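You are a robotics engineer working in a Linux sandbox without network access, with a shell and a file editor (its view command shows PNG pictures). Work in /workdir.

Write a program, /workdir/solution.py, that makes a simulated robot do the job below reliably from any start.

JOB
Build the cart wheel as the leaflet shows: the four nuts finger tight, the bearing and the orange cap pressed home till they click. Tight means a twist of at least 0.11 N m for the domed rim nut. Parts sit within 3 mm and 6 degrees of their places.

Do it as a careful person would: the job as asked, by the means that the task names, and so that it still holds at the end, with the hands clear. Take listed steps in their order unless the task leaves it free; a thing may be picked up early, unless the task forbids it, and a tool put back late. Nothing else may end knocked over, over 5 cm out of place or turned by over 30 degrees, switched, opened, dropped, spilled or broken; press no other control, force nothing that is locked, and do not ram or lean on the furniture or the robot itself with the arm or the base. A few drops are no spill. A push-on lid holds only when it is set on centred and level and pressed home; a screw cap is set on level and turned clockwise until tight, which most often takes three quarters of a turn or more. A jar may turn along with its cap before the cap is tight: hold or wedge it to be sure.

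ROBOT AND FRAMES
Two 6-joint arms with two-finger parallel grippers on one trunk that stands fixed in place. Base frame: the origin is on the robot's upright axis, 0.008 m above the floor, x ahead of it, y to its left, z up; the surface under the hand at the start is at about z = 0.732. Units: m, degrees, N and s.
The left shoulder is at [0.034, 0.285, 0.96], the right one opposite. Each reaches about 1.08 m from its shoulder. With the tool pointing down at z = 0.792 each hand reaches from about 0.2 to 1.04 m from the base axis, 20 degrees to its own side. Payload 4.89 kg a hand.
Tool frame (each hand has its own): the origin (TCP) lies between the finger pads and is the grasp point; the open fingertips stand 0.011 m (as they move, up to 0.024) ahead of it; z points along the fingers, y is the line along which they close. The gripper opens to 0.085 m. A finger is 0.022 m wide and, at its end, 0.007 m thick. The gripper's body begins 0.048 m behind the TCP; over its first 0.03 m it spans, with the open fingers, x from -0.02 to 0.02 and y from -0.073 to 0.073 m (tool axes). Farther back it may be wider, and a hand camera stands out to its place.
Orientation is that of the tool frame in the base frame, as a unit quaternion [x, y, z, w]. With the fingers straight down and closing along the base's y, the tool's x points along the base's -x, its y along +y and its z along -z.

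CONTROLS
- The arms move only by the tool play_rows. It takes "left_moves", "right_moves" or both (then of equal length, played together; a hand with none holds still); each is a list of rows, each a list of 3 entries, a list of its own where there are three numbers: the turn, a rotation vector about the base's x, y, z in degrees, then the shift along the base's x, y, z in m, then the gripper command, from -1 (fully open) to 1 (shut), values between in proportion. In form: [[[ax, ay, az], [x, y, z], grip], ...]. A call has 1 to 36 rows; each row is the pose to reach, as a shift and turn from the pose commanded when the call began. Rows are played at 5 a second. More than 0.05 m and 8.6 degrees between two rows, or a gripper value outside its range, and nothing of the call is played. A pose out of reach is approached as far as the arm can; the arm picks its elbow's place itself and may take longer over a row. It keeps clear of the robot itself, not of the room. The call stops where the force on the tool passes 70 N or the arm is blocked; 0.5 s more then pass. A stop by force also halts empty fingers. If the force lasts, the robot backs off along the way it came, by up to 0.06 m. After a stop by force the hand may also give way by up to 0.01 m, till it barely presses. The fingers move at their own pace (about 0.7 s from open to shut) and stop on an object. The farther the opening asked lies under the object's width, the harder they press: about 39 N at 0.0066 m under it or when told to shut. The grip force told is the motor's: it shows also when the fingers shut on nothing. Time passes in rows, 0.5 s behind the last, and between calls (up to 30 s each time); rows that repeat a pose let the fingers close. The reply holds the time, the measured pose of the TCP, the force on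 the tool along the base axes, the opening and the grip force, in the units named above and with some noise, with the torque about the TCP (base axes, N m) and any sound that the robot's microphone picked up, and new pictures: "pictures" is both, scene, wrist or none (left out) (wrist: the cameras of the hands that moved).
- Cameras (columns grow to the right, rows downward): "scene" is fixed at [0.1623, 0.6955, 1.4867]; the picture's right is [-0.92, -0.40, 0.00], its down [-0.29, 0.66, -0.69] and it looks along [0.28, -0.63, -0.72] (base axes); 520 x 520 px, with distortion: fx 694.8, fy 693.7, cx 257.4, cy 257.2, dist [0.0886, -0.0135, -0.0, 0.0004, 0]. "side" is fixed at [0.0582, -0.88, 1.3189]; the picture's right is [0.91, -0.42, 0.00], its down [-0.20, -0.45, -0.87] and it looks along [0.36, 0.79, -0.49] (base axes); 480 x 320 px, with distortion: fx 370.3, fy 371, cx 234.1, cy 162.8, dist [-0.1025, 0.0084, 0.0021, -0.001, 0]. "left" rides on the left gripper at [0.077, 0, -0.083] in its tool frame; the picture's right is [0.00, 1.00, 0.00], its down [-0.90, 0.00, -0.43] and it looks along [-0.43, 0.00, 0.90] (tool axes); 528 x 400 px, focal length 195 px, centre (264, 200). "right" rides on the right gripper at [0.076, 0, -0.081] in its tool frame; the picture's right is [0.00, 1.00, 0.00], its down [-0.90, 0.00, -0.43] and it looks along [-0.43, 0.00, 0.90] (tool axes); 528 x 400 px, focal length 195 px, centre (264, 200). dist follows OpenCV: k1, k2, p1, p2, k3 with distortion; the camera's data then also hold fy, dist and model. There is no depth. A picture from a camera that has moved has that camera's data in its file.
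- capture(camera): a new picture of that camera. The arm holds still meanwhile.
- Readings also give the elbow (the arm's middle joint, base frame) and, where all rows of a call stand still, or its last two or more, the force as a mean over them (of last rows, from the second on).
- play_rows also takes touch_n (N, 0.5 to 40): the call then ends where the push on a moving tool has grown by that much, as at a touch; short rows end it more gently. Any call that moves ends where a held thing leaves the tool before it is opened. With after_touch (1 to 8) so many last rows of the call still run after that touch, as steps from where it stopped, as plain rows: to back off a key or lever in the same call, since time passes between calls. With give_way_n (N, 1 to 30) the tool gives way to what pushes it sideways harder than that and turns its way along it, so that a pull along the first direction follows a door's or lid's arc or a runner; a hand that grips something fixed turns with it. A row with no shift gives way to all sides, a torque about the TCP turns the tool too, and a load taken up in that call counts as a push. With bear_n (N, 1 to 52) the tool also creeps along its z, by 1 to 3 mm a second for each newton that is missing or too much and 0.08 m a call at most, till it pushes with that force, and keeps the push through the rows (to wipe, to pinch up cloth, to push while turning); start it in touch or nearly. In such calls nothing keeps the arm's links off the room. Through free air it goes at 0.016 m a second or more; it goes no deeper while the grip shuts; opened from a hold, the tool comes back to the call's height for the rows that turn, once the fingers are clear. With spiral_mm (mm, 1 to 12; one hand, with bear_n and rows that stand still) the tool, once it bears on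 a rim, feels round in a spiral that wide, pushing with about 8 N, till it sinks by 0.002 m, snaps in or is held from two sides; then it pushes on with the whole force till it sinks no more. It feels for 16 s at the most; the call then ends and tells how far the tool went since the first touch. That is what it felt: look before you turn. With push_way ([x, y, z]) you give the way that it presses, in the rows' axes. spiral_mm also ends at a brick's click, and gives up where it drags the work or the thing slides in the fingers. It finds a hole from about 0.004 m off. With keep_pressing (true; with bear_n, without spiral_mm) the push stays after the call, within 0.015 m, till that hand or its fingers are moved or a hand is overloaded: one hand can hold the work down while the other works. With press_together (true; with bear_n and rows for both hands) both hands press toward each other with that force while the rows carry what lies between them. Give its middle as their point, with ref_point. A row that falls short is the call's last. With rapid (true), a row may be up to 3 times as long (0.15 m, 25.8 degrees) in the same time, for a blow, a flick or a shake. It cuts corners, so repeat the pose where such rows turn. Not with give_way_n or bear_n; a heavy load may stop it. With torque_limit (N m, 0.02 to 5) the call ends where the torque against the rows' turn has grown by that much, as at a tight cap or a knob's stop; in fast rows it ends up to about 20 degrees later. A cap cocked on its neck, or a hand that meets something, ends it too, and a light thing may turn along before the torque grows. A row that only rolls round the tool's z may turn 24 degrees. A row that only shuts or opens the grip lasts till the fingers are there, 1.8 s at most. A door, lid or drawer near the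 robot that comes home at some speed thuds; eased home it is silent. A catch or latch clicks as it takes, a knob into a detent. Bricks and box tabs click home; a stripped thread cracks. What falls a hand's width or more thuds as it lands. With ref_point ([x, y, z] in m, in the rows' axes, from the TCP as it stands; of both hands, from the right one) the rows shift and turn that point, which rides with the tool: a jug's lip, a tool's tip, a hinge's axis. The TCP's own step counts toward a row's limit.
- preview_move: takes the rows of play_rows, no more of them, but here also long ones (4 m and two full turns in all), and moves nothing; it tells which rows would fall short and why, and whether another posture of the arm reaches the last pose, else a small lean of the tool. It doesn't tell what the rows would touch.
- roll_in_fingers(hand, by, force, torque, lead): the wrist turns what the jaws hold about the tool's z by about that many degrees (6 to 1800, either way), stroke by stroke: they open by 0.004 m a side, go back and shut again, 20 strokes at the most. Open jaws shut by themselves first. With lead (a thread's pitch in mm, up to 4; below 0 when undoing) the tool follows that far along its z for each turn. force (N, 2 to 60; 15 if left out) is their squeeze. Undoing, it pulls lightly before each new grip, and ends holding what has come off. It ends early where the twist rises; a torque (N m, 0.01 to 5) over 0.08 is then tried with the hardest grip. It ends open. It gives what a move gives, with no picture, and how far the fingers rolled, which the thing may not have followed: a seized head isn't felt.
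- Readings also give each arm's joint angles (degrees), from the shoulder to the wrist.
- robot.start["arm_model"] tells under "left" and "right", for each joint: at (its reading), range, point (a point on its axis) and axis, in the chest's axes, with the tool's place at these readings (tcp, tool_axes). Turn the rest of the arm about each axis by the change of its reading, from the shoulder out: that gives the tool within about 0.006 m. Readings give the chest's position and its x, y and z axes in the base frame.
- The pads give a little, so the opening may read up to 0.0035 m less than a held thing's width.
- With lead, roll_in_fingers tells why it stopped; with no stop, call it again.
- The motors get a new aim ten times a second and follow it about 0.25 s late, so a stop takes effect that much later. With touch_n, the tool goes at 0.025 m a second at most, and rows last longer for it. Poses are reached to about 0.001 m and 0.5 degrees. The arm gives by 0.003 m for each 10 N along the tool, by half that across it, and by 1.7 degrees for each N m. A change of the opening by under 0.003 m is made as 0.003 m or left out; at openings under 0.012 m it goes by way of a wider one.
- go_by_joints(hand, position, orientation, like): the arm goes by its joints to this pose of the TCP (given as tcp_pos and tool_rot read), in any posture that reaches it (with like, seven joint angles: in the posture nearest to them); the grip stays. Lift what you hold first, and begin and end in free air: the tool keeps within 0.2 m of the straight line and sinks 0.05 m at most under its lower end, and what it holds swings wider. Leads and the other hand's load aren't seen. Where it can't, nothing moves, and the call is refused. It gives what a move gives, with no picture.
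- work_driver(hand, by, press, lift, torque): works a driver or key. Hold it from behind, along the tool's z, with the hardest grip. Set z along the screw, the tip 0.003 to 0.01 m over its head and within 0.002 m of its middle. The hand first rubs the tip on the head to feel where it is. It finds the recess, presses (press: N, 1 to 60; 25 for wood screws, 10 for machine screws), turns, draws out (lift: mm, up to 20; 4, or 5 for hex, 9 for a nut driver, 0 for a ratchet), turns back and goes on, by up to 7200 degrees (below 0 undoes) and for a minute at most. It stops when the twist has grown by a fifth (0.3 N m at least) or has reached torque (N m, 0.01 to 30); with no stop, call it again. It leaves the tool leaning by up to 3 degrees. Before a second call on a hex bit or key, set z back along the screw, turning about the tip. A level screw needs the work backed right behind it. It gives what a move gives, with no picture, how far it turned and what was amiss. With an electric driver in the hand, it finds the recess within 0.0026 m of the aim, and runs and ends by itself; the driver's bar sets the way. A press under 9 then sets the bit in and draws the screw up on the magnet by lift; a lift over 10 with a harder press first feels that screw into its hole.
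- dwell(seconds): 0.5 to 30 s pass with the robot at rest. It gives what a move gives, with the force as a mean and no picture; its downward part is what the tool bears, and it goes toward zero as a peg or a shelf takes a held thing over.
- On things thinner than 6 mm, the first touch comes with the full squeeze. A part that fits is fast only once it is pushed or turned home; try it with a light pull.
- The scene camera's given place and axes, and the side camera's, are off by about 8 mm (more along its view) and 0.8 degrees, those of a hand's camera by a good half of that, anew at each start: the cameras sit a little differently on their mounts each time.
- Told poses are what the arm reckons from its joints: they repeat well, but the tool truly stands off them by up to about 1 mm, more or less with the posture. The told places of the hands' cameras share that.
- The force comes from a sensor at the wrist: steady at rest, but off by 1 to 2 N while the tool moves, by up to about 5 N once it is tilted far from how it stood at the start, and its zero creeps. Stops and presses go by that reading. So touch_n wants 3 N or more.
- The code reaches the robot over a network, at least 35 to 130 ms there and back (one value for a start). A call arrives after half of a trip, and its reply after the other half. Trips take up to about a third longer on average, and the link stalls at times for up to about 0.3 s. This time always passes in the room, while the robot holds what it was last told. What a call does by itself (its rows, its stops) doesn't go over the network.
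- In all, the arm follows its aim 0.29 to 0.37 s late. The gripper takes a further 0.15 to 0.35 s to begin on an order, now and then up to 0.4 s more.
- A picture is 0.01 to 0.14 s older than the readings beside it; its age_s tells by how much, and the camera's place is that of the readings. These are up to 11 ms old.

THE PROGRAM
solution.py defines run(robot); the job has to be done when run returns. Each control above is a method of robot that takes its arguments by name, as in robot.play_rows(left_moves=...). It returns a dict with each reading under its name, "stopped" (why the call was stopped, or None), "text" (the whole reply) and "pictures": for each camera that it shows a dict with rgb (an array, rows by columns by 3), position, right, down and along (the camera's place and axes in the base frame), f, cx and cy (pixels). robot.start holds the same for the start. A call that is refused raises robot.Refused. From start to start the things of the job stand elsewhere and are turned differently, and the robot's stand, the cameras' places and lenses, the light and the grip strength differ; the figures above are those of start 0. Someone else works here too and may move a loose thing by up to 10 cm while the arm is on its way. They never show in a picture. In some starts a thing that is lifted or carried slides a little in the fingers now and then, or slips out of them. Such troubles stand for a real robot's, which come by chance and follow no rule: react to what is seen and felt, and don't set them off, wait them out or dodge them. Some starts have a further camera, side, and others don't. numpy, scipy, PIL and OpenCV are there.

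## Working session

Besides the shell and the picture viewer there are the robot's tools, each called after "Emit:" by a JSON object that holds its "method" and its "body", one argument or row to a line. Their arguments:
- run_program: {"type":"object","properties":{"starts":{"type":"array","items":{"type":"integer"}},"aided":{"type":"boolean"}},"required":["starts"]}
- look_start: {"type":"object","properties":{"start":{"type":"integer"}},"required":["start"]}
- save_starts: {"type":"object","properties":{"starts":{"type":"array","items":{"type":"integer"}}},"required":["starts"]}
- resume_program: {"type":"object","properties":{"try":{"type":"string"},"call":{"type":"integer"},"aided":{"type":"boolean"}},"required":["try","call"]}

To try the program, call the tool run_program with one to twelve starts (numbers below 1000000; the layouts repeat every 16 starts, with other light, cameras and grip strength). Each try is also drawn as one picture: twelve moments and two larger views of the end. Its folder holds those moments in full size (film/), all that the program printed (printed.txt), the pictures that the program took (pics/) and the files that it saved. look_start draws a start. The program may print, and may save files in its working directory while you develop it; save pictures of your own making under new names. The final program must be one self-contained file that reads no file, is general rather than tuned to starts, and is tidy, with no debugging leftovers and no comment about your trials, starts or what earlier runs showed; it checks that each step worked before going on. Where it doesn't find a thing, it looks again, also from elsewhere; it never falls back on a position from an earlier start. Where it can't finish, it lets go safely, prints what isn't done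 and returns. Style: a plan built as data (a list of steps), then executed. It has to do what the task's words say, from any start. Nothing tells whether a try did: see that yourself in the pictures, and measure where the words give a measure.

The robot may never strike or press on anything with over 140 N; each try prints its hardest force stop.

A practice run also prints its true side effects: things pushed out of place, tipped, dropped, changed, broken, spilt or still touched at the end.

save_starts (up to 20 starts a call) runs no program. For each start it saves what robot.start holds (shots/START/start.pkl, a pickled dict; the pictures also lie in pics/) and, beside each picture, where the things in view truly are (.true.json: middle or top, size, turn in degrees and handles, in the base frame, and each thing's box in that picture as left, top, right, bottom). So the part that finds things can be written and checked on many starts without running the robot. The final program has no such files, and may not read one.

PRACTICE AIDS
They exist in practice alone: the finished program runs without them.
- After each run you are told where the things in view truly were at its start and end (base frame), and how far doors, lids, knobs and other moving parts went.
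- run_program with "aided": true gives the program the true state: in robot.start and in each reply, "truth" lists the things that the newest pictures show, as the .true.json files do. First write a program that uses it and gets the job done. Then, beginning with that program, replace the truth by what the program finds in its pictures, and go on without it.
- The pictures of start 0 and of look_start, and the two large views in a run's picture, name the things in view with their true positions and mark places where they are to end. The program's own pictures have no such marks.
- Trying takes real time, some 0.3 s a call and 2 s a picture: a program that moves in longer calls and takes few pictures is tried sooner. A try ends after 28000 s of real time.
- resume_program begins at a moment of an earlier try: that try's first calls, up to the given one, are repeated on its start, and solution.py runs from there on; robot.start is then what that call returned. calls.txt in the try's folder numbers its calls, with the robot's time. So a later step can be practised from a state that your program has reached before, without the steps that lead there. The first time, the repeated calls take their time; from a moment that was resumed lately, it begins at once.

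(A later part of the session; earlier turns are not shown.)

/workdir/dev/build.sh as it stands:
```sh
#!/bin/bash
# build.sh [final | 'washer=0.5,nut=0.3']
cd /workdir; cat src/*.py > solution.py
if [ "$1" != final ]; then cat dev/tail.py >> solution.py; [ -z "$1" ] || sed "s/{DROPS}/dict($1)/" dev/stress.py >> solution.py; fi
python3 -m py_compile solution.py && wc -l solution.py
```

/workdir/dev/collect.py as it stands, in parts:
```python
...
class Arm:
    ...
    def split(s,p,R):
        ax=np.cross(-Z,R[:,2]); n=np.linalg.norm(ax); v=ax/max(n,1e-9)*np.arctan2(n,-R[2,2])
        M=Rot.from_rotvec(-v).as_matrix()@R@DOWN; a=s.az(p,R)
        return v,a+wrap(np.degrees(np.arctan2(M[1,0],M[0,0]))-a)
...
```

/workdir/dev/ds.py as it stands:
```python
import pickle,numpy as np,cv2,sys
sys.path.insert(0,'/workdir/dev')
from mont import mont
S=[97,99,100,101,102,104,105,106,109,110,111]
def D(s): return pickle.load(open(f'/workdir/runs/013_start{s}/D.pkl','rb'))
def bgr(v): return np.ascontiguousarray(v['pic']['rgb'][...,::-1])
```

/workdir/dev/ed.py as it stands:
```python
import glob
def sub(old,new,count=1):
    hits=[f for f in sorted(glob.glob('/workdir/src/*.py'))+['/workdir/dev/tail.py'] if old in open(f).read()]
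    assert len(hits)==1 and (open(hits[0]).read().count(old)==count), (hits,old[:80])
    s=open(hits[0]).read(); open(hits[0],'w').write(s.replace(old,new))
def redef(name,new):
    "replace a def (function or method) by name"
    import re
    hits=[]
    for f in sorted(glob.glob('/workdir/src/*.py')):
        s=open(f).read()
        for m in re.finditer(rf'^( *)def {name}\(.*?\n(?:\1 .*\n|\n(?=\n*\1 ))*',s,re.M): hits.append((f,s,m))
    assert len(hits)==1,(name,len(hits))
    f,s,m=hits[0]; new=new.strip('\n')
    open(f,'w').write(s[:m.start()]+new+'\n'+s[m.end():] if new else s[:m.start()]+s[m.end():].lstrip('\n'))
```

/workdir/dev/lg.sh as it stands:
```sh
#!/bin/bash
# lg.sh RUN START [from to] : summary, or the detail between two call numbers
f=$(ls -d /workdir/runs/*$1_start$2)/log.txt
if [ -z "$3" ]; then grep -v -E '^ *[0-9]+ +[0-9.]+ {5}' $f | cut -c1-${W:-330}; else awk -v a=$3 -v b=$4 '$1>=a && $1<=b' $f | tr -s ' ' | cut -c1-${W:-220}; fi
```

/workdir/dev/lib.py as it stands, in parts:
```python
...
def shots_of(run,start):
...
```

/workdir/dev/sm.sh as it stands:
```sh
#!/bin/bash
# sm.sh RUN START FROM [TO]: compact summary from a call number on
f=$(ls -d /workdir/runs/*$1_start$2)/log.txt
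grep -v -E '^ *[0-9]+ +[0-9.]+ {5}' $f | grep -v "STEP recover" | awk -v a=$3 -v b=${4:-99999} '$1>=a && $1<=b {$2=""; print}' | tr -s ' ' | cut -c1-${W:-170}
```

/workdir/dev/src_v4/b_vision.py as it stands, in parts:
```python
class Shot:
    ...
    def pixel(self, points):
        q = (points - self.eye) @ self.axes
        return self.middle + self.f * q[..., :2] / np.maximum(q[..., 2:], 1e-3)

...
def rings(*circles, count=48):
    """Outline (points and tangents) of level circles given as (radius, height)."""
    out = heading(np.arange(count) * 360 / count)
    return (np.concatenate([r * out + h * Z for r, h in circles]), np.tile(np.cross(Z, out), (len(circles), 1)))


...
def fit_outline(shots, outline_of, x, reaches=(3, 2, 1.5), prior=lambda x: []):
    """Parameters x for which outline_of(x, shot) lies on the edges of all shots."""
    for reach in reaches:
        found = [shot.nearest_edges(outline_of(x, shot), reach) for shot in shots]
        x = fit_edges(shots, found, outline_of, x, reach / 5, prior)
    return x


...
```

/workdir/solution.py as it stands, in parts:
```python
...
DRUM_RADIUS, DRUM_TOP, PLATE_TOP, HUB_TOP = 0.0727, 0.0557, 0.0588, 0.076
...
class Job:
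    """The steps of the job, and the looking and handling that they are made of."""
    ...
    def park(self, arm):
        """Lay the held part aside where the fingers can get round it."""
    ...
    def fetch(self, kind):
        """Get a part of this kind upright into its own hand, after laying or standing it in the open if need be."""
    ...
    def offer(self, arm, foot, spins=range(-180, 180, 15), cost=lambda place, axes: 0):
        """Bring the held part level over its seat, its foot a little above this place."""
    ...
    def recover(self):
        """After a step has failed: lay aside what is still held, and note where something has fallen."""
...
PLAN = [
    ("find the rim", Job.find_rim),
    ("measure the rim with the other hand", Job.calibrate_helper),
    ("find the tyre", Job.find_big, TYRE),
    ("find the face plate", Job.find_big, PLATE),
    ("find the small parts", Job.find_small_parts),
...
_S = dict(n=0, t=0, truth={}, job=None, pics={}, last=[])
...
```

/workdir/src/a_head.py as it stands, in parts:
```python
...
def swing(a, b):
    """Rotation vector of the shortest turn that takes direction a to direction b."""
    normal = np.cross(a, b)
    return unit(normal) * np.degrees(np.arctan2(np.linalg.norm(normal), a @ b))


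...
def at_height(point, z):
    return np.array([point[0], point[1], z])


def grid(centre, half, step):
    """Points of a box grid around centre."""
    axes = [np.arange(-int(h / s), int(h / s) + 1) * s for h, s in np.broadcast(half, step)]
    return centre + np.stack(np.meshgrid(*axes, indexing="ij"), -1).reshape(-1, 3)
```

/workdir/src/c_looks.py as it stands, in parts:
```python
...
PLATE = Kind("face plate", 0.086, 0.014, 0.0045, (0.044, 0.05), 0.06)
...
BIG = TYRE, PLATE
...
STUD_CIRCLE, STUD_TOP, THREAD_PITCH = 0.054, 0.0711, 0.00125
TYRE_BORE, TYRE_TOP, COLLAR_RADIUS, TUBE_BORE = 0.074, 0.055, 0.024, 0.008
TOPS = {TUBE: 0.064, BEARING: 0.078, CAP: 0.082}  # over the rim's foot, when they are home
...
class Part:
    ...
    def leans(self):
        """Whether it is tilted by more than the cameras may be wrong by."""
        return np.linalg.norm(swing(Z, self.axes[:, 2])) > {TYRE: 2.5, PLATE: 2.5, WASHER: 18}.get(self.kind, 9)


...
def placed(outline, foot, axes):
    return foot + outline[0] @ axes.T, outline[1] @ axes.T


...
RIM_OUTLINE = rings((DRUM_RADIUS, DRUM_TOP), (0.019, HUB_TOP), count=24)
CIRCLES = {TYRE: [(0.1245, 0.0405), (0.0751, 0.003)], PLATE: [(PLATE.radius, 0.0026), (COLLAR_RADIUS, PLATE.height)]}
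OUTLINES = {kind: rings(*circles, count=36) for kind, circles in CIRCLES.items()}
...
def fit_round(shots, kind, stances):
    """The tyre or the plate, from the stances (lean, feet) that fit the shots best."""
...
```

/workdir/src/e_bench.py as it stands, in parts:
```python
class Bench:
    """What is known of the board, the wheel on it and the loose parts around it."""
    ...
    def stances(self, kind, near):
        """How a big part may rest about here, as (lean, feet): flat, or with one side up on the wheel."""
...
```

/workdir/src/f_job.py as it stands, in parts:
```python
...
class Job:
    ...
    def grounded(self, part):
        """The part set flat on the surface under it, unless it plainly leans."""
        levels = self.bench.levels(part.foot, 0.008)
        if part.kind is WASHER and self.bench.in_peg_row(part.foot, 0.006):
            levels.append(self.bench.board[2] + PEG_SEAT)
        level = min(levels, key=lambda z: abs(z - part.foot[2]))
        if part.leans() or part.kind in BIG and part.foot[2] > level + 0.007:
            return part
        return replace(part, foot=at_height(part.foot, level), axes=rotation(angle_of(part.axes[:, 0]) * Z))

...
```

Emit:
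{"method": "run_program", "body": {
  "starts": [168,169,170,171,172,173,174,175,176,177,178,179],
  "aided": true
}}

```text
start 168: the program ran to its end; ended at 1170 s after 659 calls; force stops 0; side effects: none; picture: runs/053_start168/film.png
truly, at the start (base frame, m): flat-free tyre middle [0.435, 0.258, 0.771], turned -167.0 degrees; rim face plate middle [0.581, -0.255, 0.752], turned -68.0 degrees; bearing spacer tube middle [0.507, -0.394, 0.766], turned -76.0 degrees; rim washer middle [0.377, 0.087, 0.755], turned -88.0 degrees; rim washer middle [0.379, 0.025, 0.755], turned -88.0 degrees; rim washer middle [0.382, -0.037, 0.755], turned -88.0 degrees; rim washer middle [0.385, -0.099, 0.755], turned -88.0 degrees; wheel bearing middle [0.57, -0.477, 0.739], turned -158.0 degrees; hub dust cap middle [0.364, -0.312, 0.751], turned -38.0 degrees; domed rim nut middle [0.325, -0.116, 0.739], turned -118.0 degrees; domed rim nut middle [0.374, -0.371, 0.751], turned 46.0 degrees; domed rim nut middle [0.514, -0.12, 0.751], turned -136.0 degrees; domed rim nut middle [0.421, -0.462, 0.739], turned -87.0 degrees; wheel rim middle [0.509, -0.013, 0.783], turned -88.0 degrees; cart wheel kit board middle [0.509, -0.013, 0.749], turned -88.0 degrees; cart wheel leaflet middle [0.865, 0.0, 0.865], turned -79.0 degrees
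truly, at the end (base frame, m): flat-free tyre middle [0.509, -0.012, 0.774], turned 118.0 degrees; rim face plate middle [0.51, -0.012, 0.808], turned -87.0 degrees; bearing spacer tube middle [0.51, -0.012, 0.788], turned -70.0 degrees; rim washer middle [0.473, -0.053, 0.805], turned -27.0 degrees; rim washer middle [0.469, 0.024, 0.805], turned -95.0 degrees; rim washer middle [0.546, 0.028, 0.805], turned -94.0 degrees; rim washer middle [0.55, -0.049, 0.805], turned -147.0 degrees; wheel bearing middle [0.51, -0.013, 0.816], turned -131.0 degrees; hub dust cap middle [0.51, -0.013, 0.822], turned -37.0 degrees; domed rim nut middle [0.474, -0.053, 0.814], turned -123.0 degrees; domed rim nut middle [0.469, 0.023, 0.814], turned 4.0 degrees; domed rim nut middle [0.546, 0.028, 0.814], turned 3.0 degrees; domed rim nut middle [0.55, -0.049, 0.814], turned 147.0 degrees
The wheel is built.

start 169: the program ran to its end; ended at 1150 s after 606 calls; force stops 0; side effects: none; picture: runs/053_start169/film.png
truly, at the start (base frame, m): flat-free tyre middle [0.463, 0.343, 0.788], turned -66.0 degrees; rim face plate middle [0.599, -0.233, 0.768], turned -66.0 degrees; bearing spacer tube middle [0.689, -0.444, 0.77], turned 76.0 degrees; rim washer middle [0.385, 0.103, 0.771], turned -86.0 degrees; rim washer middle [0.389, 0.041, 0.771], turned -86.0 degrees; rim washer middle [0.393, -0.021, 0.771], turned -86.0 degrees; rim washer middle [0.398, -0.083, 0.771], turned -86.0 degrees; wheel bearing middle [0.599, -0.454, 0.756], turned -94.0 degrees; hub dust cap middle [0.391, -0.256, 0.767], turned 66.0 degrees; domed rim nut middle [0.446, -0.161, 0.768], turned -11.0 degrees; domed rim nut middle [0.449, -0.238, 0.768], turned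 78.0 degrees; domed rim nut middle [0.457, -0.108, 0.768], turned -44.0 degrees; domed rim nut middle [0.528, -0.485, 0.756], turned -58.0 degrees; cart wheel leaflet middle [0.811, 0.112, 0.882], turned -88.0 degrees; wheel rim middle [0.52, 0.007, 0.799], turned -86.0 degrees; cart wheel kit board middle [0.52, 0.007, 0.765], turned -86.0 degrees
truly, at the end (base frame, m): flat-free tyre middle [0.519, 0.008, 0.79], turned -157.0 degrees; rim face plate middle [0.52, 0.007, 0.824], turned -86.0 degrees; bearing spacer tube middle [0.519, 0.007, 0.804], turned 95.0 degrees; rim washer middle [0.485, -0.034, 0.821], turned -27.0 degrees; rim washer middle [0.48, 0.042, 0.821], turned -94.0 degrees; rim washer middle [0.561, -0.028, 0.821], turned -147.0 degrees; wheel bearing middle [0.52, 0.007, 0.833], turned -65.0 degrees; hub dust cap middle [0.52, 0.007, 0.838], turned 67.0 degrees; domed rim nut middle [0.556, 0.047, 0.831], turned 2.0 degrees; domed rim nut middle [0.485, -0.034, 0.831], turned -5.0 degrees; domed rim nut middle [0.479, 0.042, 0.831], turned 1.0 degrees; domed rim nut middle [0.561, -0.029, 0.831], turned -62.0 degrees
The wheel is built.

start 170: the program ran to its end; ended at 1249 s after 676 calls; force stops 0; side effects: none; picture: runs/053_start170/film.png
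truly, at the start (base frame, m): flat-free tyre middle [0.516, 0.291, 0.785], turned -17.0 degrees; rim face plate middle [0.527, -0.276, 0.766], turned -72.0 degrees; bearing spacer tube middle [0.519, -0.44, 0.78], turned 36.0 degrees; rim washer middle [0.352, 0.081, 0.769], turned -92.0 degrees; rim washer middle [0.349, 0.019, 0.769], turned -92.0 degrees; rim washer middle [0.346, -0.043, 0.769], turned -92.0 degrees; rim washer middle [0.344, -0.104, 0.769], turned -92.0 degrees; wheel bearing middle [0.317, -0.281, 0.765], turned -166.0 degrees; hub dust cap middle [0.652, -0.519, 0.753], turned 177.0 degrees; domed rim nut middle [0.366, -0.172, 0.765], turned 110.0 degrees; domed rim nut middle [0.303, -0.435, 0.765], turned 53.0 degrees; domed rim nut middle [0.323, -0.162, 0.765], turned -54.0 degrees; domed rim nut middle [0.319, -0.339, 0.765], turned 124.0 degrees; wheel rim middle [0.475, -0.029, 0.797], turned -92.0 degrees; cart wheel leaflet middle [0.823, -0.092, 0.879], turned -110.0 degrees; cart wheel kit board middle [0.475, -0.029, 0.763], turned -92.0 degrees
truly, at the end (base frame, m): flat-free tyre middle [0.475, -0.028, 0.788], turned -95.0 degrees; rim face plate middle [0.476, -0.029, 0.822], turned -93.0 degrees; bearing spacer tube middle [0.476, -0.029, 0.802], turned 48.0 degrees; rim washer middle [0.436, -0.066, 0.819], turned -152.0 degrees; rim washer middle [0.439, 0.01, 0.819], turned -100.0 degrees; rim washer middle [0.515, 0.008, 0.819], turned -99.0 degrees; rim washer middle [0.513, -0.068, 0.819], turned -152.0 degrees; wheel bearing middle [0.476, -0.029, 0.83], turned -165.0 degrees; hub dust cap middle [0.476, -0.029, 0.836], turned 132.0 degrees; domed rim nut middle [0.515, 0.008, 0.828], turned 1.0 degrees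; domed rim nut middle [0.512, -0.069, 0.828], turned -7.0 degrees; domed rim nut middle [0.436, -0.066, 0.828], turned -21.0 degrees; domed rim nut middle [0.439, 0.011, 0.828], turned 4.0 degrees
The wheel is built.

start 171: the program ran to its end; ended at 2048 s after 1087 calls; force stops 0; side effects: none; picture: runs/053_start171/film.png
truly, at the start (base frame, m): flat-free tyre middle [0.395, 0.258, 0.78], turned -1.0 degrees; rim face plate middle [0.553, -0.278, 0.761], turned -64.0 degrees; bearing spacer tube middle [0.342, -0.391, 0.775], turned -157.0 degrees; rim washer middle [0.33, 0.052, 0.764], turned -84.0 degrees; rim washer middle [0.336, -0.01, 0.764], turned -84.0 degrees; rim washer middle [0.342, -0.071, 0.764], turned -84.0 degrees; rim washer middle [0.348, -0.133, 0.764], turned -84.0 degrees; wheel bearing middle [0.653, -0.494, 0.748], turned -131.0 degrees; hub dust cap middle [0.496, -0.493, 0.748], turned -82.0 degrees; domed rim nut middle [0.393, -0.178, 0.76], turned 173.0 degrees; domed rim nut middle [0.596, -0.432, 0.76], turned -176.0 degrees; domed rim nut middle [0.338, -0.172, 0.76], turned 28.0 degrees; domed rim nut middle [0.419, -0.341, 0.76], turned -69.0 degrees; wheel rim middle [0.468, -0.04, 0.792], turned -84.0 degrees; cart wheel kit board middle [0.468, -0.04, 0.758], turned -84.0 degrees; cart wheel leaflet middle [0.802, -0.042, 0.874], turned -72.0 degrees
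truly, at the end (base frame, m): flat-free tyre middle [0.468, -0.041, 0.783], turned -77.0 degrees; rim face plate middle [0.467, -0.04, 0.817], turned -175.0 degrees; bearing spacer tube middle [0.468, -0.04, 0.797], turned -149.0 degrees; rim washer middle [0.426, -0.006, 0.814], turned -69.0 degrees; rim washer middle [0.502, 0.002, 0.814], turned -167.0 degrees; rim washer middle [0.433, -0.082, 0.814], turned -49.0 degrees; rim washer middle [0.51, -0.074, 0.814], turned -160.0 degrees; wheel bearing middle [0.468, -0.04, 0.825], turned -110.0 degrees; hub dust cap middle [0.468, -0.04, 0.831], turned -98.0 degrees; domed rim nut middle [0.434, -0.082, 0.823], turned -64.0 degrees; domed rim nut middle [0.51, -0.074, 0.823], turned 17.0 degrees; domed rim nut middle [0.502, 0.002, 0.823], turned 1.0 degrees; domed rim nut middle [0.426, -0.006, 0.823], turned 5.0 degrees
The wheel is built.
261:face plate slipped out of fingers; 296:face plate slipped out of fingers; 478:face plate does not come upright i; 581:face plate slipped out of fingers; 969:nut slipped out of fingers;

start 172: the program ran to its end; ended at 1401 s after 770 calls; force stops 0; side effects: none; picture: runs/053_start172/film.png
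truly, at the start (base frame, m): flat-free tyre middle [0.611, 0.291, 0.782], turned 68.0 degrees; rim face plate middle [0.777, -0.304, 0.762], turned -165.0 degrees; bearing spacer tube middle [0.687, -0.48, 0.765], turned -156.0 degrees; rim washer middle [0.585, 0.065, 0.765], turned -85.0 degrees; rim washer middle [0.59, 0.003, 0.765], turned -85.0 degrees; rim washer middle [0.596, -0.059, 0.765], turned -85.0 degrees; rim washer middle [0.601, -0.12, 0.765], turned -85.0 degrees; wheel bearing middle [0.771, -0.512, 0.75], turned -19.0 degrees; hub dust cap middle [0.611, -0.368, 0.761], turned -84.0 degrees; domed rim nut middle [0.567, -0.231, 0.75], turned -34.0 degrees; domed rim nut middle [0.907, -0.472, 0.75], turned -75.0 degrees; domed rim nut middle [0.641, -0.22, 0.762], turned -39.0 degrees; domed rim nut middle [0.612, -0.288, 0.762], turned 75.0 degrees; wheel rim middle [0.722, -0.028, 0.793], turned -85.0 degrees; cart wheel kit board middle [0.722, -0.028, 0.759], turned -85.0 degrees
truly, at the end (base frame, m): flat-free tyre middle [0.722, -0.028, 0.785], turned -9.0 degrees; rim face plate middle [0.722, -0.028, 0.818], turned -176.0 degrees; bearing spacer tube middle [0.722, -0.029, 0.799], turned -150.0 degrees; rim washer middle [0.688, -0.069, 0.815], turned -161.0 degrees; rim washer middle [0.682, 0.006, 0.815], turned -95.0 degrees; rim washer middle [0.758, 0.012, 0.815], turned -93.0 degrees; rim washer middle [0.764, -0.063, 0.815], turned -160.0 degrees; wheel bearing middle [0.723, -0.029, 0.827], turned -5.0 degrees; hub dust cap middle [0.723, -0.029, 0.832], turned -69.0 degrees; domed rim nut middle [0.688, -0.07, 0.825], turned -130.0 degrees; domed rim nut middle [0.764, -0.064, 0.825], turned 43.0 degrees; domed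 rim nut middle [0.757, 0.012, 0.825], turned -11.0 degrees; domed rim nut middle [0.681, 0.006, 0.825], turned -3.0 degrees
The wheel is built.
157:tyre is not down on rim;

start 173: the program ran to its end; ended at 1137 s after 614 calls; force stops 0; side effects: none; picture: runs/053_start173/film.png
truly, at the start (base frame, m): flat-free tyre middle [0.51, 0.383, 0.784], turned 122.0 degrees; rim face plate middle [0.694, -0.138, 0.765], turned 99.0 degrees; bearing spacer tube middle [0.473, -0.247, 0.779], turned 159.0 degrees; rim washer middle [0.455, 0.174, 0.768], turned -83.0 degrees; rim washer middle [0.462, 0.113, 0.768], turned -83.0 degrees; rim washer middle [0.469, 0.051, 0.768], turned -83.0 degrees; rim washer middle [0.476, -0.01, 0.768], turned -83.0 degrees; wheel bearing middle [0.78, -0.304, 0.764], turned -9.0 degrees; hub dust cap middle [0.681, -0.407, 0.752], turned -40.0 degrees; domed rim nut middle [0.466, -0.288, 0.752], turned 139.0 degrees; domed rim nut middle [0.595, -0.406, 0.752], turned -53.0 degrees; domed rim nut middle [0.495, -0.067, 0.764], turned -64.0 degrees; domed rim nut middle [0.548, -0.249, 0.764], turned -102.0 degrees; wheel rim middle [0.594, 0.085, 0.796], turned -83.0 degrees; cart wheel kit board middle [0.594, 0.085, 0.762], turned -83.0 degrees
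truly, at the end (base frame, m): flat-free tyre middle [0.594, 0.085, 0.787], turned 32.0 degrees; rim face plate middle [0.594, 0.085, 0.821], turned 97.0 degrees; bearing spacer tube middle [0.594, 0.084, 0.801], turned 157.0 degrees; rim washer middle [0.561, 0.041, 0.818], turned -9.0 degrees; rim washer middle [0.552, 0.118, 0.818], turned -101.0 degrees; rim washer middle [0.637, 0.052, 0.818], turned -144.0 degrees; wheel bearing middle [0.594, 0.084, 0.829], turned 17.0 degrees; hub dust cap middle [0.594, 0.084, 0.835], turned -25.0 degrees; domed rim nut middle [0.552, 0.118, 0.827], turned -54.0 degrees; domed rim nut middle [0.636, 0.051, 0.827], turned -6.0 degrees; domed rim nut middle [0.627, 0.127, 0.827], turned 64.0 degrees; domed rim nut middle [0.561, 0.042, 0.827], turned 5.0 degrees
The wheel is built.

start 174: the program ran to its end; ended at 1146 s after 621 calls; force stops 0; side effects: none; picture: runs/053_start174/film.png
truly, at the start (base frame, m): flat-free tyre middle [0.496, 0.259, 0.782], turned 14.0 degrees; rim face plate middle [0.672, -0.257, 0.762], turned -64.0 degrees; bearing spacer tube middle [0.552, -0.489, 0.764], turned 169.0 degrees; rim washer middle [0.444, 0.069, 0.765], turned -84.0 degrees; rim washer middle [0.451, 0.008, 0.765], turned -84.0 degrees; rim washer middle [0.458, -0.054, 0.765], turned -84.0 degrees; rim washer middle [0.465, -0.115, 0.765], turned -84.0 degrees; wheel bearing middle [0.647, -0.413, 0.762], turned -94.0 degrees; hub dust cap middle [0.519, -0.281, 0.761], turned 104.0 degrees; domed rim nut middle [0.527, -0.164, 0.762], turned 125.0 degrees; domed rim nut middle [0.541, -0.34, 0.762], turned 105.0 degrees; domed rim nut middle [0.483, -0.233, 0.764], turned -58.0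 degrees; domed rim nut middle [0.466, -0.398, 0.762], turned -33.0 degrees; wheel rim middle [0.583, -0.021, 0.793], turned -84.0 degrees; cart wheel kit board middle [0.583, -0.021, 0.759], turned -84.0 degrees
truly, at the end (base frame, m): flat-free tyre middle [0.582, -0.02, 0.784], turned -63.0 degrees; rim face plate middle [0.583, -0.02, 0.818], turned -84.0 degrees; bearing spacer tube middle [0.583, -0.02, 0.798], turned -157.0 degrees; rim washer middle [0.549, -0.063, 0.815], turned -24.0 degrees; rim washer middle [0.541, 0.014, 0.815], turned -92.0 degrees; rim washer middle [0.617, 0.022, 0.815], turned -112.0 degrees; rim washer middle [0.625, -0.054, 0.815], turned -145.0 degrees; wheel bearing middle [0.583, -0.021, 0.827], turned -75.0 degrees; hub dust cap middle [0.583, -0.021, 0.832], turned 103.0 degrees; domed rim nut middle [0.617, 0.021, 0.825], turned -2.0 degrees; domed rim nut middle [0.541, 0.013, 0.825], turned 0.0 degrees; domed rim nut middle [0.549, -0.063, 0.825], turned 113.0 degrees; domed rim nut middle [0.625, -0.054, 0.825], turned -13.0 degrees
The wheel is built.

start 175: the program ran to its end; ended at 1524 s after 826 calls; force stops 0; side effects: none; picture: runs/053_start175/film.png
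truly, at the start (base frame, m): flat-free tyre middle [0.369, 0.373, 0.772], turned -85.0 degrees; rim face plate middle [0.526, -0.157, 0.752], turned -67.0 degrees; bearing spacer tube middle [0.317, -0.286, 0.767], turned -160.0 degrees; rim washer middle [0.315, 0.18, 0.755], turned -87.0 degrees; rim washer middle [0.319, 0.119, 0.755], turned -87.0 degrees; rim washer middle [0.323, 0.057, 0.755], turned -87.0 degrees; rim washer middle [0.327, -0.005, 0.755], turned -87.0 degrees; wheel bearing middle [0.637, -0.372, 0.74], turned 71.0 degrees; hub dust cap middle [0.386, -0.326, 0.752], turned -21.0 degrees; domed rim nut middle [0.385, -0.065, 0.752], turned 74.0 degrees; domed rim nut middle [0.367, -0.235, 0.752], turned -120.0 degrees; domed rim nut middle [0.305, -0.129, 0.752], turned 152.0 degrees; domed rim nut middle [0.439, -0.343, 0.752], turned -6.0 degrees; wheel rim middle [0.449, 0.083, 0.783], turned -87.0 degrees; cart wheel kit board middle [0.449, 0.083, 0.749], turned -87.0 degrees; cart wheel leaflet middle [0.81, 0.066, 0.866], turned -96.0 degrees
truly, at the end (base frame, m): flat-free tyre middle [0.45, 0.083, 0.775], turned -173.0 degrees; rim face plate middle [0.45, 0.083, 0.808], turned 2.0 degrees; bearing spacer tube middle [0.45, 0.084, 0.789], turned -150.0 degrees; rim washer middle [0.487, 0.123, 0.805], turned 176.0 degrees; rim washer middle [0.414, 0.043, 0.805], turned -94.0 degrees; rim washer middle [0.49, 0.048, 0.805], turned -162.0 degrees; wheel bearing middle [0.45, 0.083, 0.817], turned 115.0 degrees; hub dust cap middle [0.45, 0.083, 0.822], turned 24.0 degrees; domed rim nut middle [0.414, 0.043, 0.815], turned 70.0 degrees
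The wheel is built.
241:face plate slipped out of fingers;

start 176: the program ran to its end; ended at 1152 s after 609 calls; force stops 0; side effects: none; picture: runs/053_start176/film.png
truly, at the start (base frame, m): flat-free tyre middle [0.442, 0.24, 0.783], turned 180.0 degrees; rim face plate middle [0.493, -0.259, 0.764], turned -68.0 degrees; bearing spacer tube middle [0.558, -0.4, 0.778], turned -3.0 degrees; rim washer middle [0.292, 0.085, 0.767], turned -88.0 degrees; rim washer middle [0.294, 0.023, 0.767], turned -88.0 degrees; rim washer middle [0.296, -0.039, 0.767], turned -88.0 degrees; rim washer middle [0.298, -0.101, 0.767], turned -88.0 degrees; wheel bearing middle [0.565, -0.452, 0.757], turned -81.0 degrees; hub dust cap middle [0.384, -0.435, 0.763], turned 38.0 degrees; domed rim nut middle [0.253, -0.152, 0.751], turned -94.0 degrees; domed rim nut middle [0.301, -0.39, 0.763], turned 109.0 degrees; domed rim nut middle [0.327, -0.178, 0.763], turned 1.0 degrees; domed rim nut middle [0.34, -0.358, 0.763], turned -19.0 degrees; cart wheel leaflet middle [0.771, -0.018, 0.877], turned -94.0 degrees; wheel rim middle [0.423, -0.016, 0.795], turned -88.0 degrees; cart wheel kit board middle [0.423, -0.016, 0.761], turned -88.0 degrees
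truly, at the end (base frame, m): flat-free tyre middle [0.423, -0.016, 0.786], turned 105.0 degrees; rim face plate middle [0.423, -0.015, 0.82], turned -89.0 degrees; bearing spacer tube middle [0.423, -0.015, 0.8], turned 11.0 degrees; rim washer middle [0.386, -0.055, 0.817], turned -29.0 degrees; rim washer middle [0.384, 0.021, 0.817], turned -97.0 degrees; rim washer middle [0.461, 0.024, 0.817], turned -95.0 degrees; rim washer middle [0.463, -0.053, 0.817], turned -149.0 degrees; hub dust cap middle [0.423, -0.016, 0.834], turned 68.0 degrees; domed rim nut middle [0.386, -0.055, 0.826], turned 0.0 degrees; domed rim nut middle [0.463, -0.053, 0.826], turned -7.0 degrees; domed rim nut middle [0.46, 0.023, 0.826], turned 4.0 degrees
The wheel is built.

start 177: the program ran to its end; ended at 1214 s after 652 calls; force stops 0; side effects: none; picture: runs/053_start177/film.png
truly, at the start (base frame, m): flat-free tyre middle [0.527, 0.362, 0.781], turned 14.0 degrees; rim face plate middle [0.603, -0.207, 0.762], turned -64.0 degrees; bearing spacer tube middle [0.434, -0.446, 0.754], turned 8.0 degrees; rim washer middle [0.38, 0.122, 0.765], turned -84.0 degrees; rim washer middle [0.386, 0.061, 0.765], turned -84.0 degrees; rim washer middle [0.392, -0.001, 0.765], turned -84.0 degrees; rim washer middle [0.398, -0.063, 0.765], turned -84.0 degrees; wheel bearing middle [0.665, -0.395, 0.756], turned 7.0 degrees; hub dust cap middle [0.512, -0.458, 0.749], turned 66.0 degrees; domed rim nut middle [0.377, -0.324, 0.75], turned 100.0 degrees; domed rim nut middle [0.401, -0.218, 0.762], turned 78.0 degrees; domed rim nut middle [0.453, -0.098, 0.762], turned -13.0 degrees; domed rim nut middle [0.41, -0.373, 0.762], turned 138.0 degrees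; cart wheel leaflet middle [0.825, 0.156, 0.876], turned -83.0 degrees; wheel rim middle [0.518, 0.03, 0.793], turned -84.0 degrees; cart wheel kit board middle [0.518, 0.03, 0.759], turned -84.0 degrees
truly, at the end (base frame, m): 
The wheel is built.

start 178: the program ran to its end; ended at 1341 s after 686 calls; force stops 0; side effects: none; picture: runs/053_start178/film.png
truly, at the start (base frame, m): flat-free tyre middle [0.452, 0.233, 0.772], turned 84.0 degrees; rim face plate middle [0.604, -0.318, 0.753], turned -69.0 degrees; bearing spacer tube middle [0.578, -0.518, 0.755], turned -68.0 degrees; rim washer middle [0.406, 0.028, 0.756], turned -89.0 degrees; rim washer middle [0.407, -0.034, 0.756], turned -89.0 degrees; rim washer middle [0.409, -0.096, 0.756], turned -89.0 degrees; rim washer middle [0.41, -0.158, 0.756], turned -89.0 degrees; wheel bearing middle [0.673, -0.562, 0.74], turned 57.0 degrees; hub dust cap middle [0.432, -0.404, 0.752], turned 1.0 degrees; domed rim nut middle [0.411, -0.216, 0.752], turned 147.0 degrees; domed rim nut middle [0.44, -0.485, 0.752], turned -9.0 degrees; domed rim nut middle [0.414, -0.261, 0.752], turned -142.0 degrees; domed rim nut middle [0.39, -0.474, 0.752], turned 96.0 degrees; wheel rim middle [0.536, -0.074, 0.784], turned -89.0 degrees; cart wheel kit board middle [0.536, -0.074, 0.75], turned -89.0 degrees; cart wheel leaflet middle [0.867, 0.062, 0.867], turned -100.0 degrees
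truly, at the end (base frame, m): flat-free tyre middle [0.536, -0.073, 0.775], turned 9.0 degrees; rim face plate middle [0.537, -0.074, 0.809], turned -89.0 degrees; bearing spacer tube middle [0.537, -0.074, 0.789], turned -31.0 degrees; rim washer middle [0.499, -0.113, 0.806], turned -29.0 degrees; rim washer middle [0.498, -0.036, 0.806], turned -96.0 degrees; rim washer middle [0.574, -0.035, 0.806], turned -99.0 degrees; rim washer middle [0.576, -0.111, 0.806], turned -150.0 degrees; wheel bearing middle [0.537, -0.074, 0.818], turned 85.0 degrees; hub dust cap middle [0.537, -0.074, 0.823], turned 17.0 degrees; domed rim nut middle [0.574, -0.035, 0.815], turned -46.0 degrees; domed rim nut middle [0.498, -0.036, 0.815], turned 56.0 degrees; domed rim nut middle [0.499, -0.113, 0.815], turned 47.0 degrees; domed rim nut middle [0.575, -0.111, 0.815], turned -16.0 degrees
The wheel is built.
228:face plate slipped out of fingers;

start 179: the program ran to its end; ended at 1313 s after 698 calls; force stops 0; side effects: none; picture: runs/053_start179/film.png
truly, at the start (base frame, m): flat-free tyre middle [0.718, 0.361, 0.775], turned -125.0 degrees; rim face plate middle [0.843, -0.207, 0.756], turned -64.0 degrees; bearing spacer tube middle [0.896, -0.357, 0.77], turned 171.0 degrees; rim washer middle [0.619, 0.123, 0.759], turned -84.0 degrees; rim washer middle [0.625, 0.061, 0.759], turned -84.0 degrees; rim washer middle [0.632, 0.0, 0.759], turned -84.0 degrees; rim washer middle [0.638, -0.062, 0.759], turned -84.0 degrees; wheel bearing middle [0.926, -0.442, 0.744], turned -141.0 degrees; hub dust cap middle [0.719, -0.486, 0.743], turned 11.0 degrees; domed rim nut middle [0.589, -0.112, 0.744], turned -145.0 degrees; domed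 rim nut middle [0.858, -0.439, 0.744], turned -41.0 degrees; domed rim nut middle [0.699, -0.089, 0.756], turned -173.0 degrees; domed rim nut middle [0.674, -0.368, 0.756], turned -83.0 degrees; wheel rim middle [0.757, 0.031, 0.787], turned -84.0 degrees; cart wheel kit board middle [0.757, 0.031, 0.753], turned -84.0 degrees
truly, at the end (base frame, m): flat-free tyre middle [0.758, 0.031, 0.778], turned 145.0 degrees; rim face plate middle [0.757, 0.031, 0.812], turned -84.0 degrees; bearing spacer tube middle [0.757, 0.031, 0.792], turned -144.0 degrees; rim washer middle [0.723, -0.011, 0.809], turned -10.0 degrees; rim washer middle [0.716, 0.065, 0.809], turned -78.0 degrees; rim washer middle [0.792, 0.073, 0.809], turned -78.0 degrees; rim washer middle [0.799, -0.003, 0.809], turned -145.0 degrees; wheel bearing middle [0.757, 0.031, 0.821], turned -139.0 degrees; hub dust cap middle [0.757, 0.031, 0.826], turned 26.0 degrees; domed rim nut middle [0.723, -0.011, 0.819], turned 169.0 degrees; domed rim nut middle [0.799, -0.004, 0.819], turned 47.0 degrees; domed rim nut middle [0.792, 0.072, 0.819], turned -6.0 degrees; domed rim nut middle [0.716, 0.065, 0.819], turned -4.0 degrees
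The wheel is built.
```

```bash
cd /workdir && W=135 dev/sm.sh 053 171 250 600 | grep -v "survey\|measure" | awk 'NR<=34 || NR>=88' | cut -c1-125
```

```text
254 find_big <plate [-32. 299. 0.] lean=0 s=0.82 err=[ 0.3 0.2 -0.3] dyaw=135 tilt=0>
255 choose_grasp rough=False lean=0 roll=4 open=60
259 take True 48.0
261 TROUBLE fit_plate the face plate slipped out of the fingers
261 STEP fit_plate
271 find_big <plate [-23. 208. -0.] lean=5 s=0.80 err=[-2. -1.1 -0.5] dyaw=133 tilt=0>
272 choose_grasp rough=True lean=5 roll=-30 open=60
276 take True 48.0
289 find_big <plate [-25. 269. 0.] lean=4 s=0.77 err=[ 2.9 -2.2 0.1] dyaw=136 tilt=0>
290 choose_grasp rough=True lean=4 roll=-73 open=60
294 take True 46.5
296 TROUBLE fit_plate the face plate slipped out of the fingers
296 STEP fit_plate
306 find_big <plate [-27. 273. 1.] lean=4 s=0.81 err=[0.5 2.5 0.3] dyaw=133 tilt=0>
314 find_big <plate [-28. 267. 1.] lean=5 s=0.80 err=[-0.2 -3.1 0.2] dyaw=138 tilt=0>
315 choose_grasp rough=True lean=5 roll=34 open=60
319 take True 48.0
328 find_big <plate [-30. 306. 0.] lean=4 s=0.79 err=[-1.3 1.8 -0.2] dyaw=133 tilt=0>
329 choose_grasp rough=True lean=4 roll=-110 open=60
333 take True 46.5
342 find_big <plate [-25. 300. 0.] lean=4 s=0.80 err=[3. 0.7 0.1] dyaw=42 tilt=0>
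343 choose_grasp rough=True lean=4 roll=-20 open=60
347 take True 46.5
356 find_big <plate [-31. 299. 1.] lean=4 s=0.80 err=[1.9 1.4 0.6] dyaw=44 tilt=0>
357 choose_grasp rough=True lean=4 roll=-21 open=60
361 take True 46.5
370 find_big <plate [-31. 270. 1.] lean=4 s=0.78 err=[1.1 1.7 0.3] dyaw=46 tilt=0>
371 choose_grasp rough=True lean=4 roll=10 open=60
375 take True 46.5
384 find_big <plate [-36. 270. 0.] lean=6 s=0.81 err=[-2.3 -0.4 -0.1] dyaw=137 tilt=0>
385 choose_grasp rough=True lean=6 roll=-50 open=60
389 take True 46.5
398 find_big <plate [-26. 274. 1.] lean=4 s=0.79 err=[1.2 1.9 0.2] dyaw=135 tilt=0>
399 choose_grasp rough=True lean=4 roll=-154 open=60
```

```bash
cd /workdir/dev && cat > t7.py <<'E'
from lib import *
G=shots_of('053',171)
ims=[]
for n in (289,342):
    S=[G(k) for k in (n-2,n-1,n)]
    t=[t for t in S[-1].truth if 'plate' in t['name']][0]; c=at_height(t['centre'],t['foot_top_z'][0])
    p=fit_round(S,PLATE,[(np.zeros(3),grid(c,(0.03,0.03,0),0.004))])
    for x in S:
        im=cv2.resize(x.raw,None,fx=2,fy=2,interpolation=cv2.INTER_CUBIC)
        for q in x.pixel(placed(OUTLINES[PLATE],p.foot,p.axes)[0]): cv2.circle(im,tuple(int(v) for v in (q*2+1)),1,(0,0,255),-1)
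        m=(x.pixel(c)*2).astype(int); ims.append(cv2.getRectSubPix(im,(380,380),(float(m[0]),float(m[1]))))
    f=fit_outline(S,lambda x,_: placed(rings(CIRCLES[PLATE][0]),x,np.eye(3)),p.foot)
    print((p.foot-c)*1e3,(f-c)*1e3)
cv2.imwrite('p_171.png',np.hstack(ims[:3]))
E
python3 t7.py
```

```text
[-1.9  1.1 -0.5] [ 0.7 -0.8  0. ]
[-0.7  1.4 -0.4] [ 0.7 -1.   0.1]
```

View /workdir/dev/p_171.png

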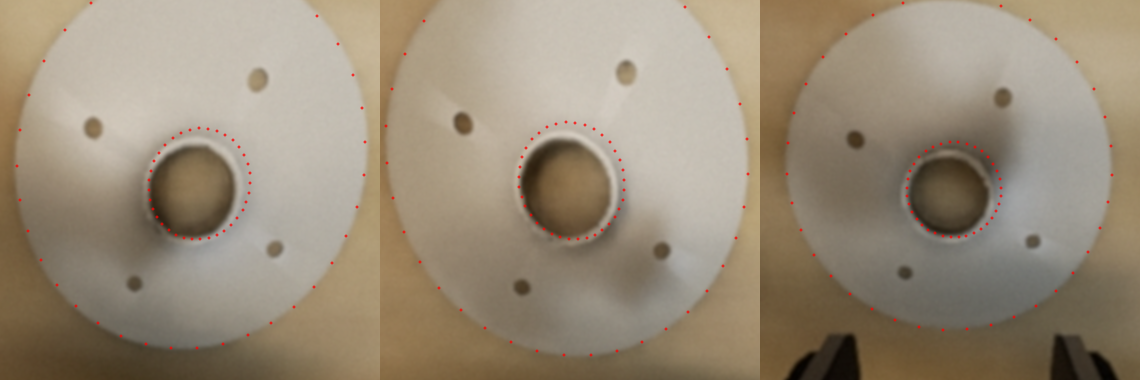

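```bash
cd /workdir/dev && cat > t8.py <<'E'
from lib import *
import lib,re
cases=[]
for f in sorted(glob.glob('/workdir/runs/0[45]*/log.txt')):
    run,st=re.search(r'(\d+)_start(\d+)',f).groups()
    if int(run)<47 or run=='051': continue
    ns=[int(l.split()[0]) for l in open(f) if 'find_big <plate' in l]
    G=shots_of(run,int(st))
    for n in ns[:6]:
        if not all(k in G for k in (n-2,n-1,n)): continue
        t=[t for t in G[n][3] if 'plate' in t['name']]
        if t: cases.append((run,st,n,[G(k) for k in (n-2,n-1,n)],t[0],G[n][4]))
print(len(cases))
for r in (0.024,0.0205,0.0195):
    lib.OUTLINES[PLATE]=rings((PLATE.radius,0.0026),(r,PLATE.height),count=36)
    flat=[];til=[]
    for run,st,n,S,t,b in cases:
        B=Bench(b[0]); c=np.array(t['centre'])
        p=fit_round(S,PLATE,B.stances(PLATE,c) if t['tilt']>1 or c[2]>b[0][2]+0.02 else [(np.zeros(3),grid(at_height(c,b[0][2])+[.002,.001,0],(0.03,0.03,0),0.004))])
        e=(p.foot+0.007*p.axes[:,2]-c)*1e3; lean=np.linalg.norm(swing(Z,p.axes[:,2]))
        if t['tilt']<=1: flat.append((np.hypot(*e[:2]),abs(e[2]),lean))
        else: til.append(f"{t['tilt']}->{lean:.0f} e{np.linalg.norm(e):.1f}")
    print(r,len(flat),np.percentile(flat,[50,90,100],axis=0).T.round(2).tolist(),til)
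E
python3 t8.py
```

```text
111
0.024 105 [[1.24, 3.56, 4.33], [0.39, 1.04, 1.36], [0.62, 4.38, 5.68]] ['21->21 e0.4', '19->19 e0.9', '13->8 e4.1', '10->10 e0.6', '13->9 e11.3', '11->11 e0.9']
0.0205 105 [[0.57, 1.03, 1.68], [0.39, 0.99, 1.3], [0.51, 0.73, 0.98]] ['21->21 e0.5', '19->19 e0.7', '13->12 e0.4', '10->10 e0.8', '13->13 e0.6', '11->11 e1.1']
0.0195 105 [[0.89, 1.65, 2.59], [0.31, 1.05, 1.93], [1.46, 1.92, 2.59]] ['21->20 e0.8', '19->18 e0.9', '13->12 e0.6', '10->10 e0.8', '13->13 e1.2', '11->11 e1.5']
```

```bash
cd /workdir/dev && python3 - <<'E'
from ed import *
sub("PLATE: [(PLATE.radius, 0.0026), (COLLAR_RADIUS, PLATE.height)]}","PLATE: [(PLATE.radius, 0.0026), (COLLAR_BORE, PLATE.height)]}")
sub("TYRE_BORE, TYRE_TOP, COLLAR_RADIUS, TUBE_BORE = 0.074, 0.055, 0.024, 0.008","TYRE_BORE, TYRE_TOP, COLLAR_RADIUS, COLLAR_BORE, TUBE_BORE = 0.074, 0.055, 0.024, 0.0205, 0.008")
sub('''        if part.leans() or part.kind in BIG and part.foot[2] > level + 0.007:
            return part
''','''        propped_up = part.foot[2] > level + (0.002 if part.leans() else 0.007)
        if propped_up if part.kind in BIG else part.leans():
            return part
''')
E
cd ..; for a in "047 156 227" "053 175 241" "053 178 228" "053 171 261" "053 171 581" "048 2070 172"; do set -- $a; echo "-- $a"; W=170 dev/lg.sh $1 $2 $(($3-7)) $3 | grep -v "PIC\|STEP\|TROUB\|take T" | cut -d' ' -f4- | cut -c1-125; done; grep -h "find_big <tyre" runs/0[45]*/log.txt | grep "tilt=0" | grep -vc "lean=0"
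```

```text
-- 047 156 227
find_big <plate [ 28. -270. 0.] lean=0 s=0.82 err=[-0.1 -0.1 -0.1] dyaw=-135 tilt=0>
choose_grasp rough=False lean=0 roll=0 open=60
glide<travel r 8 [ 27.8 -270.3 49.6] F [-0. -0. 0.] Tz=0.0 w=59.6/0 
lower<close_on r 8 [ 28.1 -270.4 26. ] F [-0. 1. -0.] Tz=0.0 w=59.6/0 
grip<close_on r 1 [ 28. -270.6 25.9] F [ 0. 1. -0.] Tz=0.05 w=46.4/38 
move<rise r 3 [ 28. -270.7 34.4] F [-1. 0. -4.] Tz=-0.03 w=46.4/38 
glide<travel r 16 [ 9.7 -96.9 121.6] F [-0. 1. 0.] Tz=-0.02 w=10.0/1 held[-24.1 -79.3 65.1] tilt=21 the held thing left the t
-- 053 175 241
find_big <plate [ 29. -268. 0.] lean=0 s=0.82 err=[ 1. -0.3 0.8] dyaw=135 tilt=0>
choose_grasp rough=False lean=0 roll=-34 open=60
glide<travel r 8 [ 29.3 -267.9 49.4] F [-0. -0. 1.] Tz=0.03 w=60.7/0 
lower<close_on r 8 [ 28.7 -268.4 25.3] F [-0. -0. 1.] Tz=0.01 w=60.7/0 
grip<close_on r 1 [ 28.7 -268.2 25.3] F [-0. -0. 0.] Tz=0.04 w=46.5/42 
move<rise r 3 [ 28.3 -268.4 34.9] F [-0. 0. -3.] Tz=-0.01 w=46.5/43 
glide<travel r 15 [ 23.5 -225.1 93.8] F [ 0. -0. 0.] Tz=0.0 w=0.0/16 held[-23.9 -36.5 68.8] tilt=0 the held thing left the to
-- 053 178 228
find_big <plate [ 30. -265. -1.] lean=5 s=0.79 err=[ 0.6 3.2 -0.7] dyaw=134 tilt=0>
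choose_grasp rough=True lean=5 roll=-98 open=60
glide<travel r 8 [ 30.8 -262.8 56. ] F [1. 0. 1.] Tz=0.01 w=59.6/0 
lower<close_on r 10 [ 31.4 -262.3 24.9] F [ 2. -0. 1.] Tz=-0.01 w=59.6/0 
grip<close_on r 1 [ 31.1 -262.2 25. ] F [ 2. -0. 1.] Tz=-0.03 w=48.1/41 
move<rise r 3 [ 31.5 -262.6 34.1] F [ 1. -0. -2.] Tz=-0.03 w=48.1/42 
glide<travel r 9 [ 30.7 -269.7 38.7] F [ 2. -0. 1.] Tz=0.02 w=25.9/2 held[-2.9 0.7 12.8] tilt=0 the held thing left the tool;
-- 053 171 261
find_big <plate [-32. 299. 0.] lean=0 s=0.82 err=[ 0.3 0.2 -0.3] dyaw=135 tilt=0>
choose_grasp rough=False lean=0 roll=4 open=60
glide<travel r 8 [-32.4 299.3 49.4] F [-0. -0. -0.] Tz=0.03 w=59.5/0 
lower<close_on r 8 [-32.6 299.1 25.8] F [-0. -0. -0.] Tz=0.01 w=59.5/0 
grip<close_on r 1 [-32.7 299.1 25.8] F [ 1. 0. -0.] Tz=-0.02 w=48.0/48 
move<rise r 3 [-32.5 299.2 34.8] F [-0. 0. -4.] Tz=0.01 w=48.0/48 
glide<travel r 16 [-12.5 115.1 122. ] F [ 0. 0. -1.] Tz=0.03 w=0.0/30 held[-50.5 78.7 95.8] tilt=0 the held thing left the to
-- 053 171 581
find_big <plate [ 31. 298. 0.] lean=0 s=0.86 err=[ 0.5 -0.7 -0.3] dyaw=-45 tilt=0>
choose_grasp rough=False lean=0 roll=115 open=60
glide<travel r 9 [ 31.4 298. 49.4] F [ 0. -1. -0.] Tz=0.01 w=60.7/0 
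lower<close_on r 8 [ 31.8 298. 26.1] F [ 0. -1. -1.] Tz=0.0 w=60.7/0 
grip<close_on r 1 [ 31.5 297.8 26. ] F [ 1. -0. -1.] Tz=-0.02 w=48.0/48 
move<rise r 3 [ 31.3 297.7 34.4] F [-0. -1. -4.] Tz=0.0 w=48.0/48 
glide<travel r 25 [ 0.9 4.4 122.1] F [-0. -1. -1.] Tz=-0.01 w=0.0/12 held[ 32.8 -12.3 24.2] tilt=10 the held thing left the t
-- 048 2070 172
find_big <plate [ 78. -290. 0.] lean=0 s=0.83 err=[-0.1 0.3 1.2] dyaw=135 tilt=0>
choose_grasp rough=True lean=20 roll=12 open=60
glide<travel r 12 [ 69.8 -287.2 51.8] F [0. 0. 1.] Tz=-0.02 w=60.5/0 
lower<close_on r 8 [ 69.5 -287.2 28.6] F [0. 0. 1.] Tz=-0.02 w=60.5/0 
grip<close_on r 1 [ 69.5 -288. 28.8] F [-2. -1. 2.] Tz=-0.04 w=46.4/45 
move<rise r 3 [ 69.1 -287.3 37.2] F [ 1. -0. -3.] Tz=0.0 w=46.4/44 
glide<travel r 26 [ -2.3 230.6 99.2] F [1. 1. 0.] Tz=-0.01 w=16.7/2 held[-13.4 -34.6 42.9] tilt=20 the held thing left the to
0
```

```bash
cd /workdir && cat > dev/exp_plate.py <<'E'

def _exp(job):
    out = open("exp.txt", "w", buffering=1); arm, bench = job.fitter, job.bench
    for k in range(24):
        try:
            job.recover(); job.fetch(PLATE)
            job.offer(arm, bench.centre + HUB_TOP * Z); job.park(arm); print(".", end="", file=out)
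        except Trouble as t: print(f"[{_S['n']} {str(t)[:24]}]", end="", file=out)
    print(file=out)
Job._exp = _exp
PLAN[7:] = [("e", Job._exp)]
E
dev/build.sh; cat dev/exp_plate.py >> solution.py
```

```text
1732 solution.py
```

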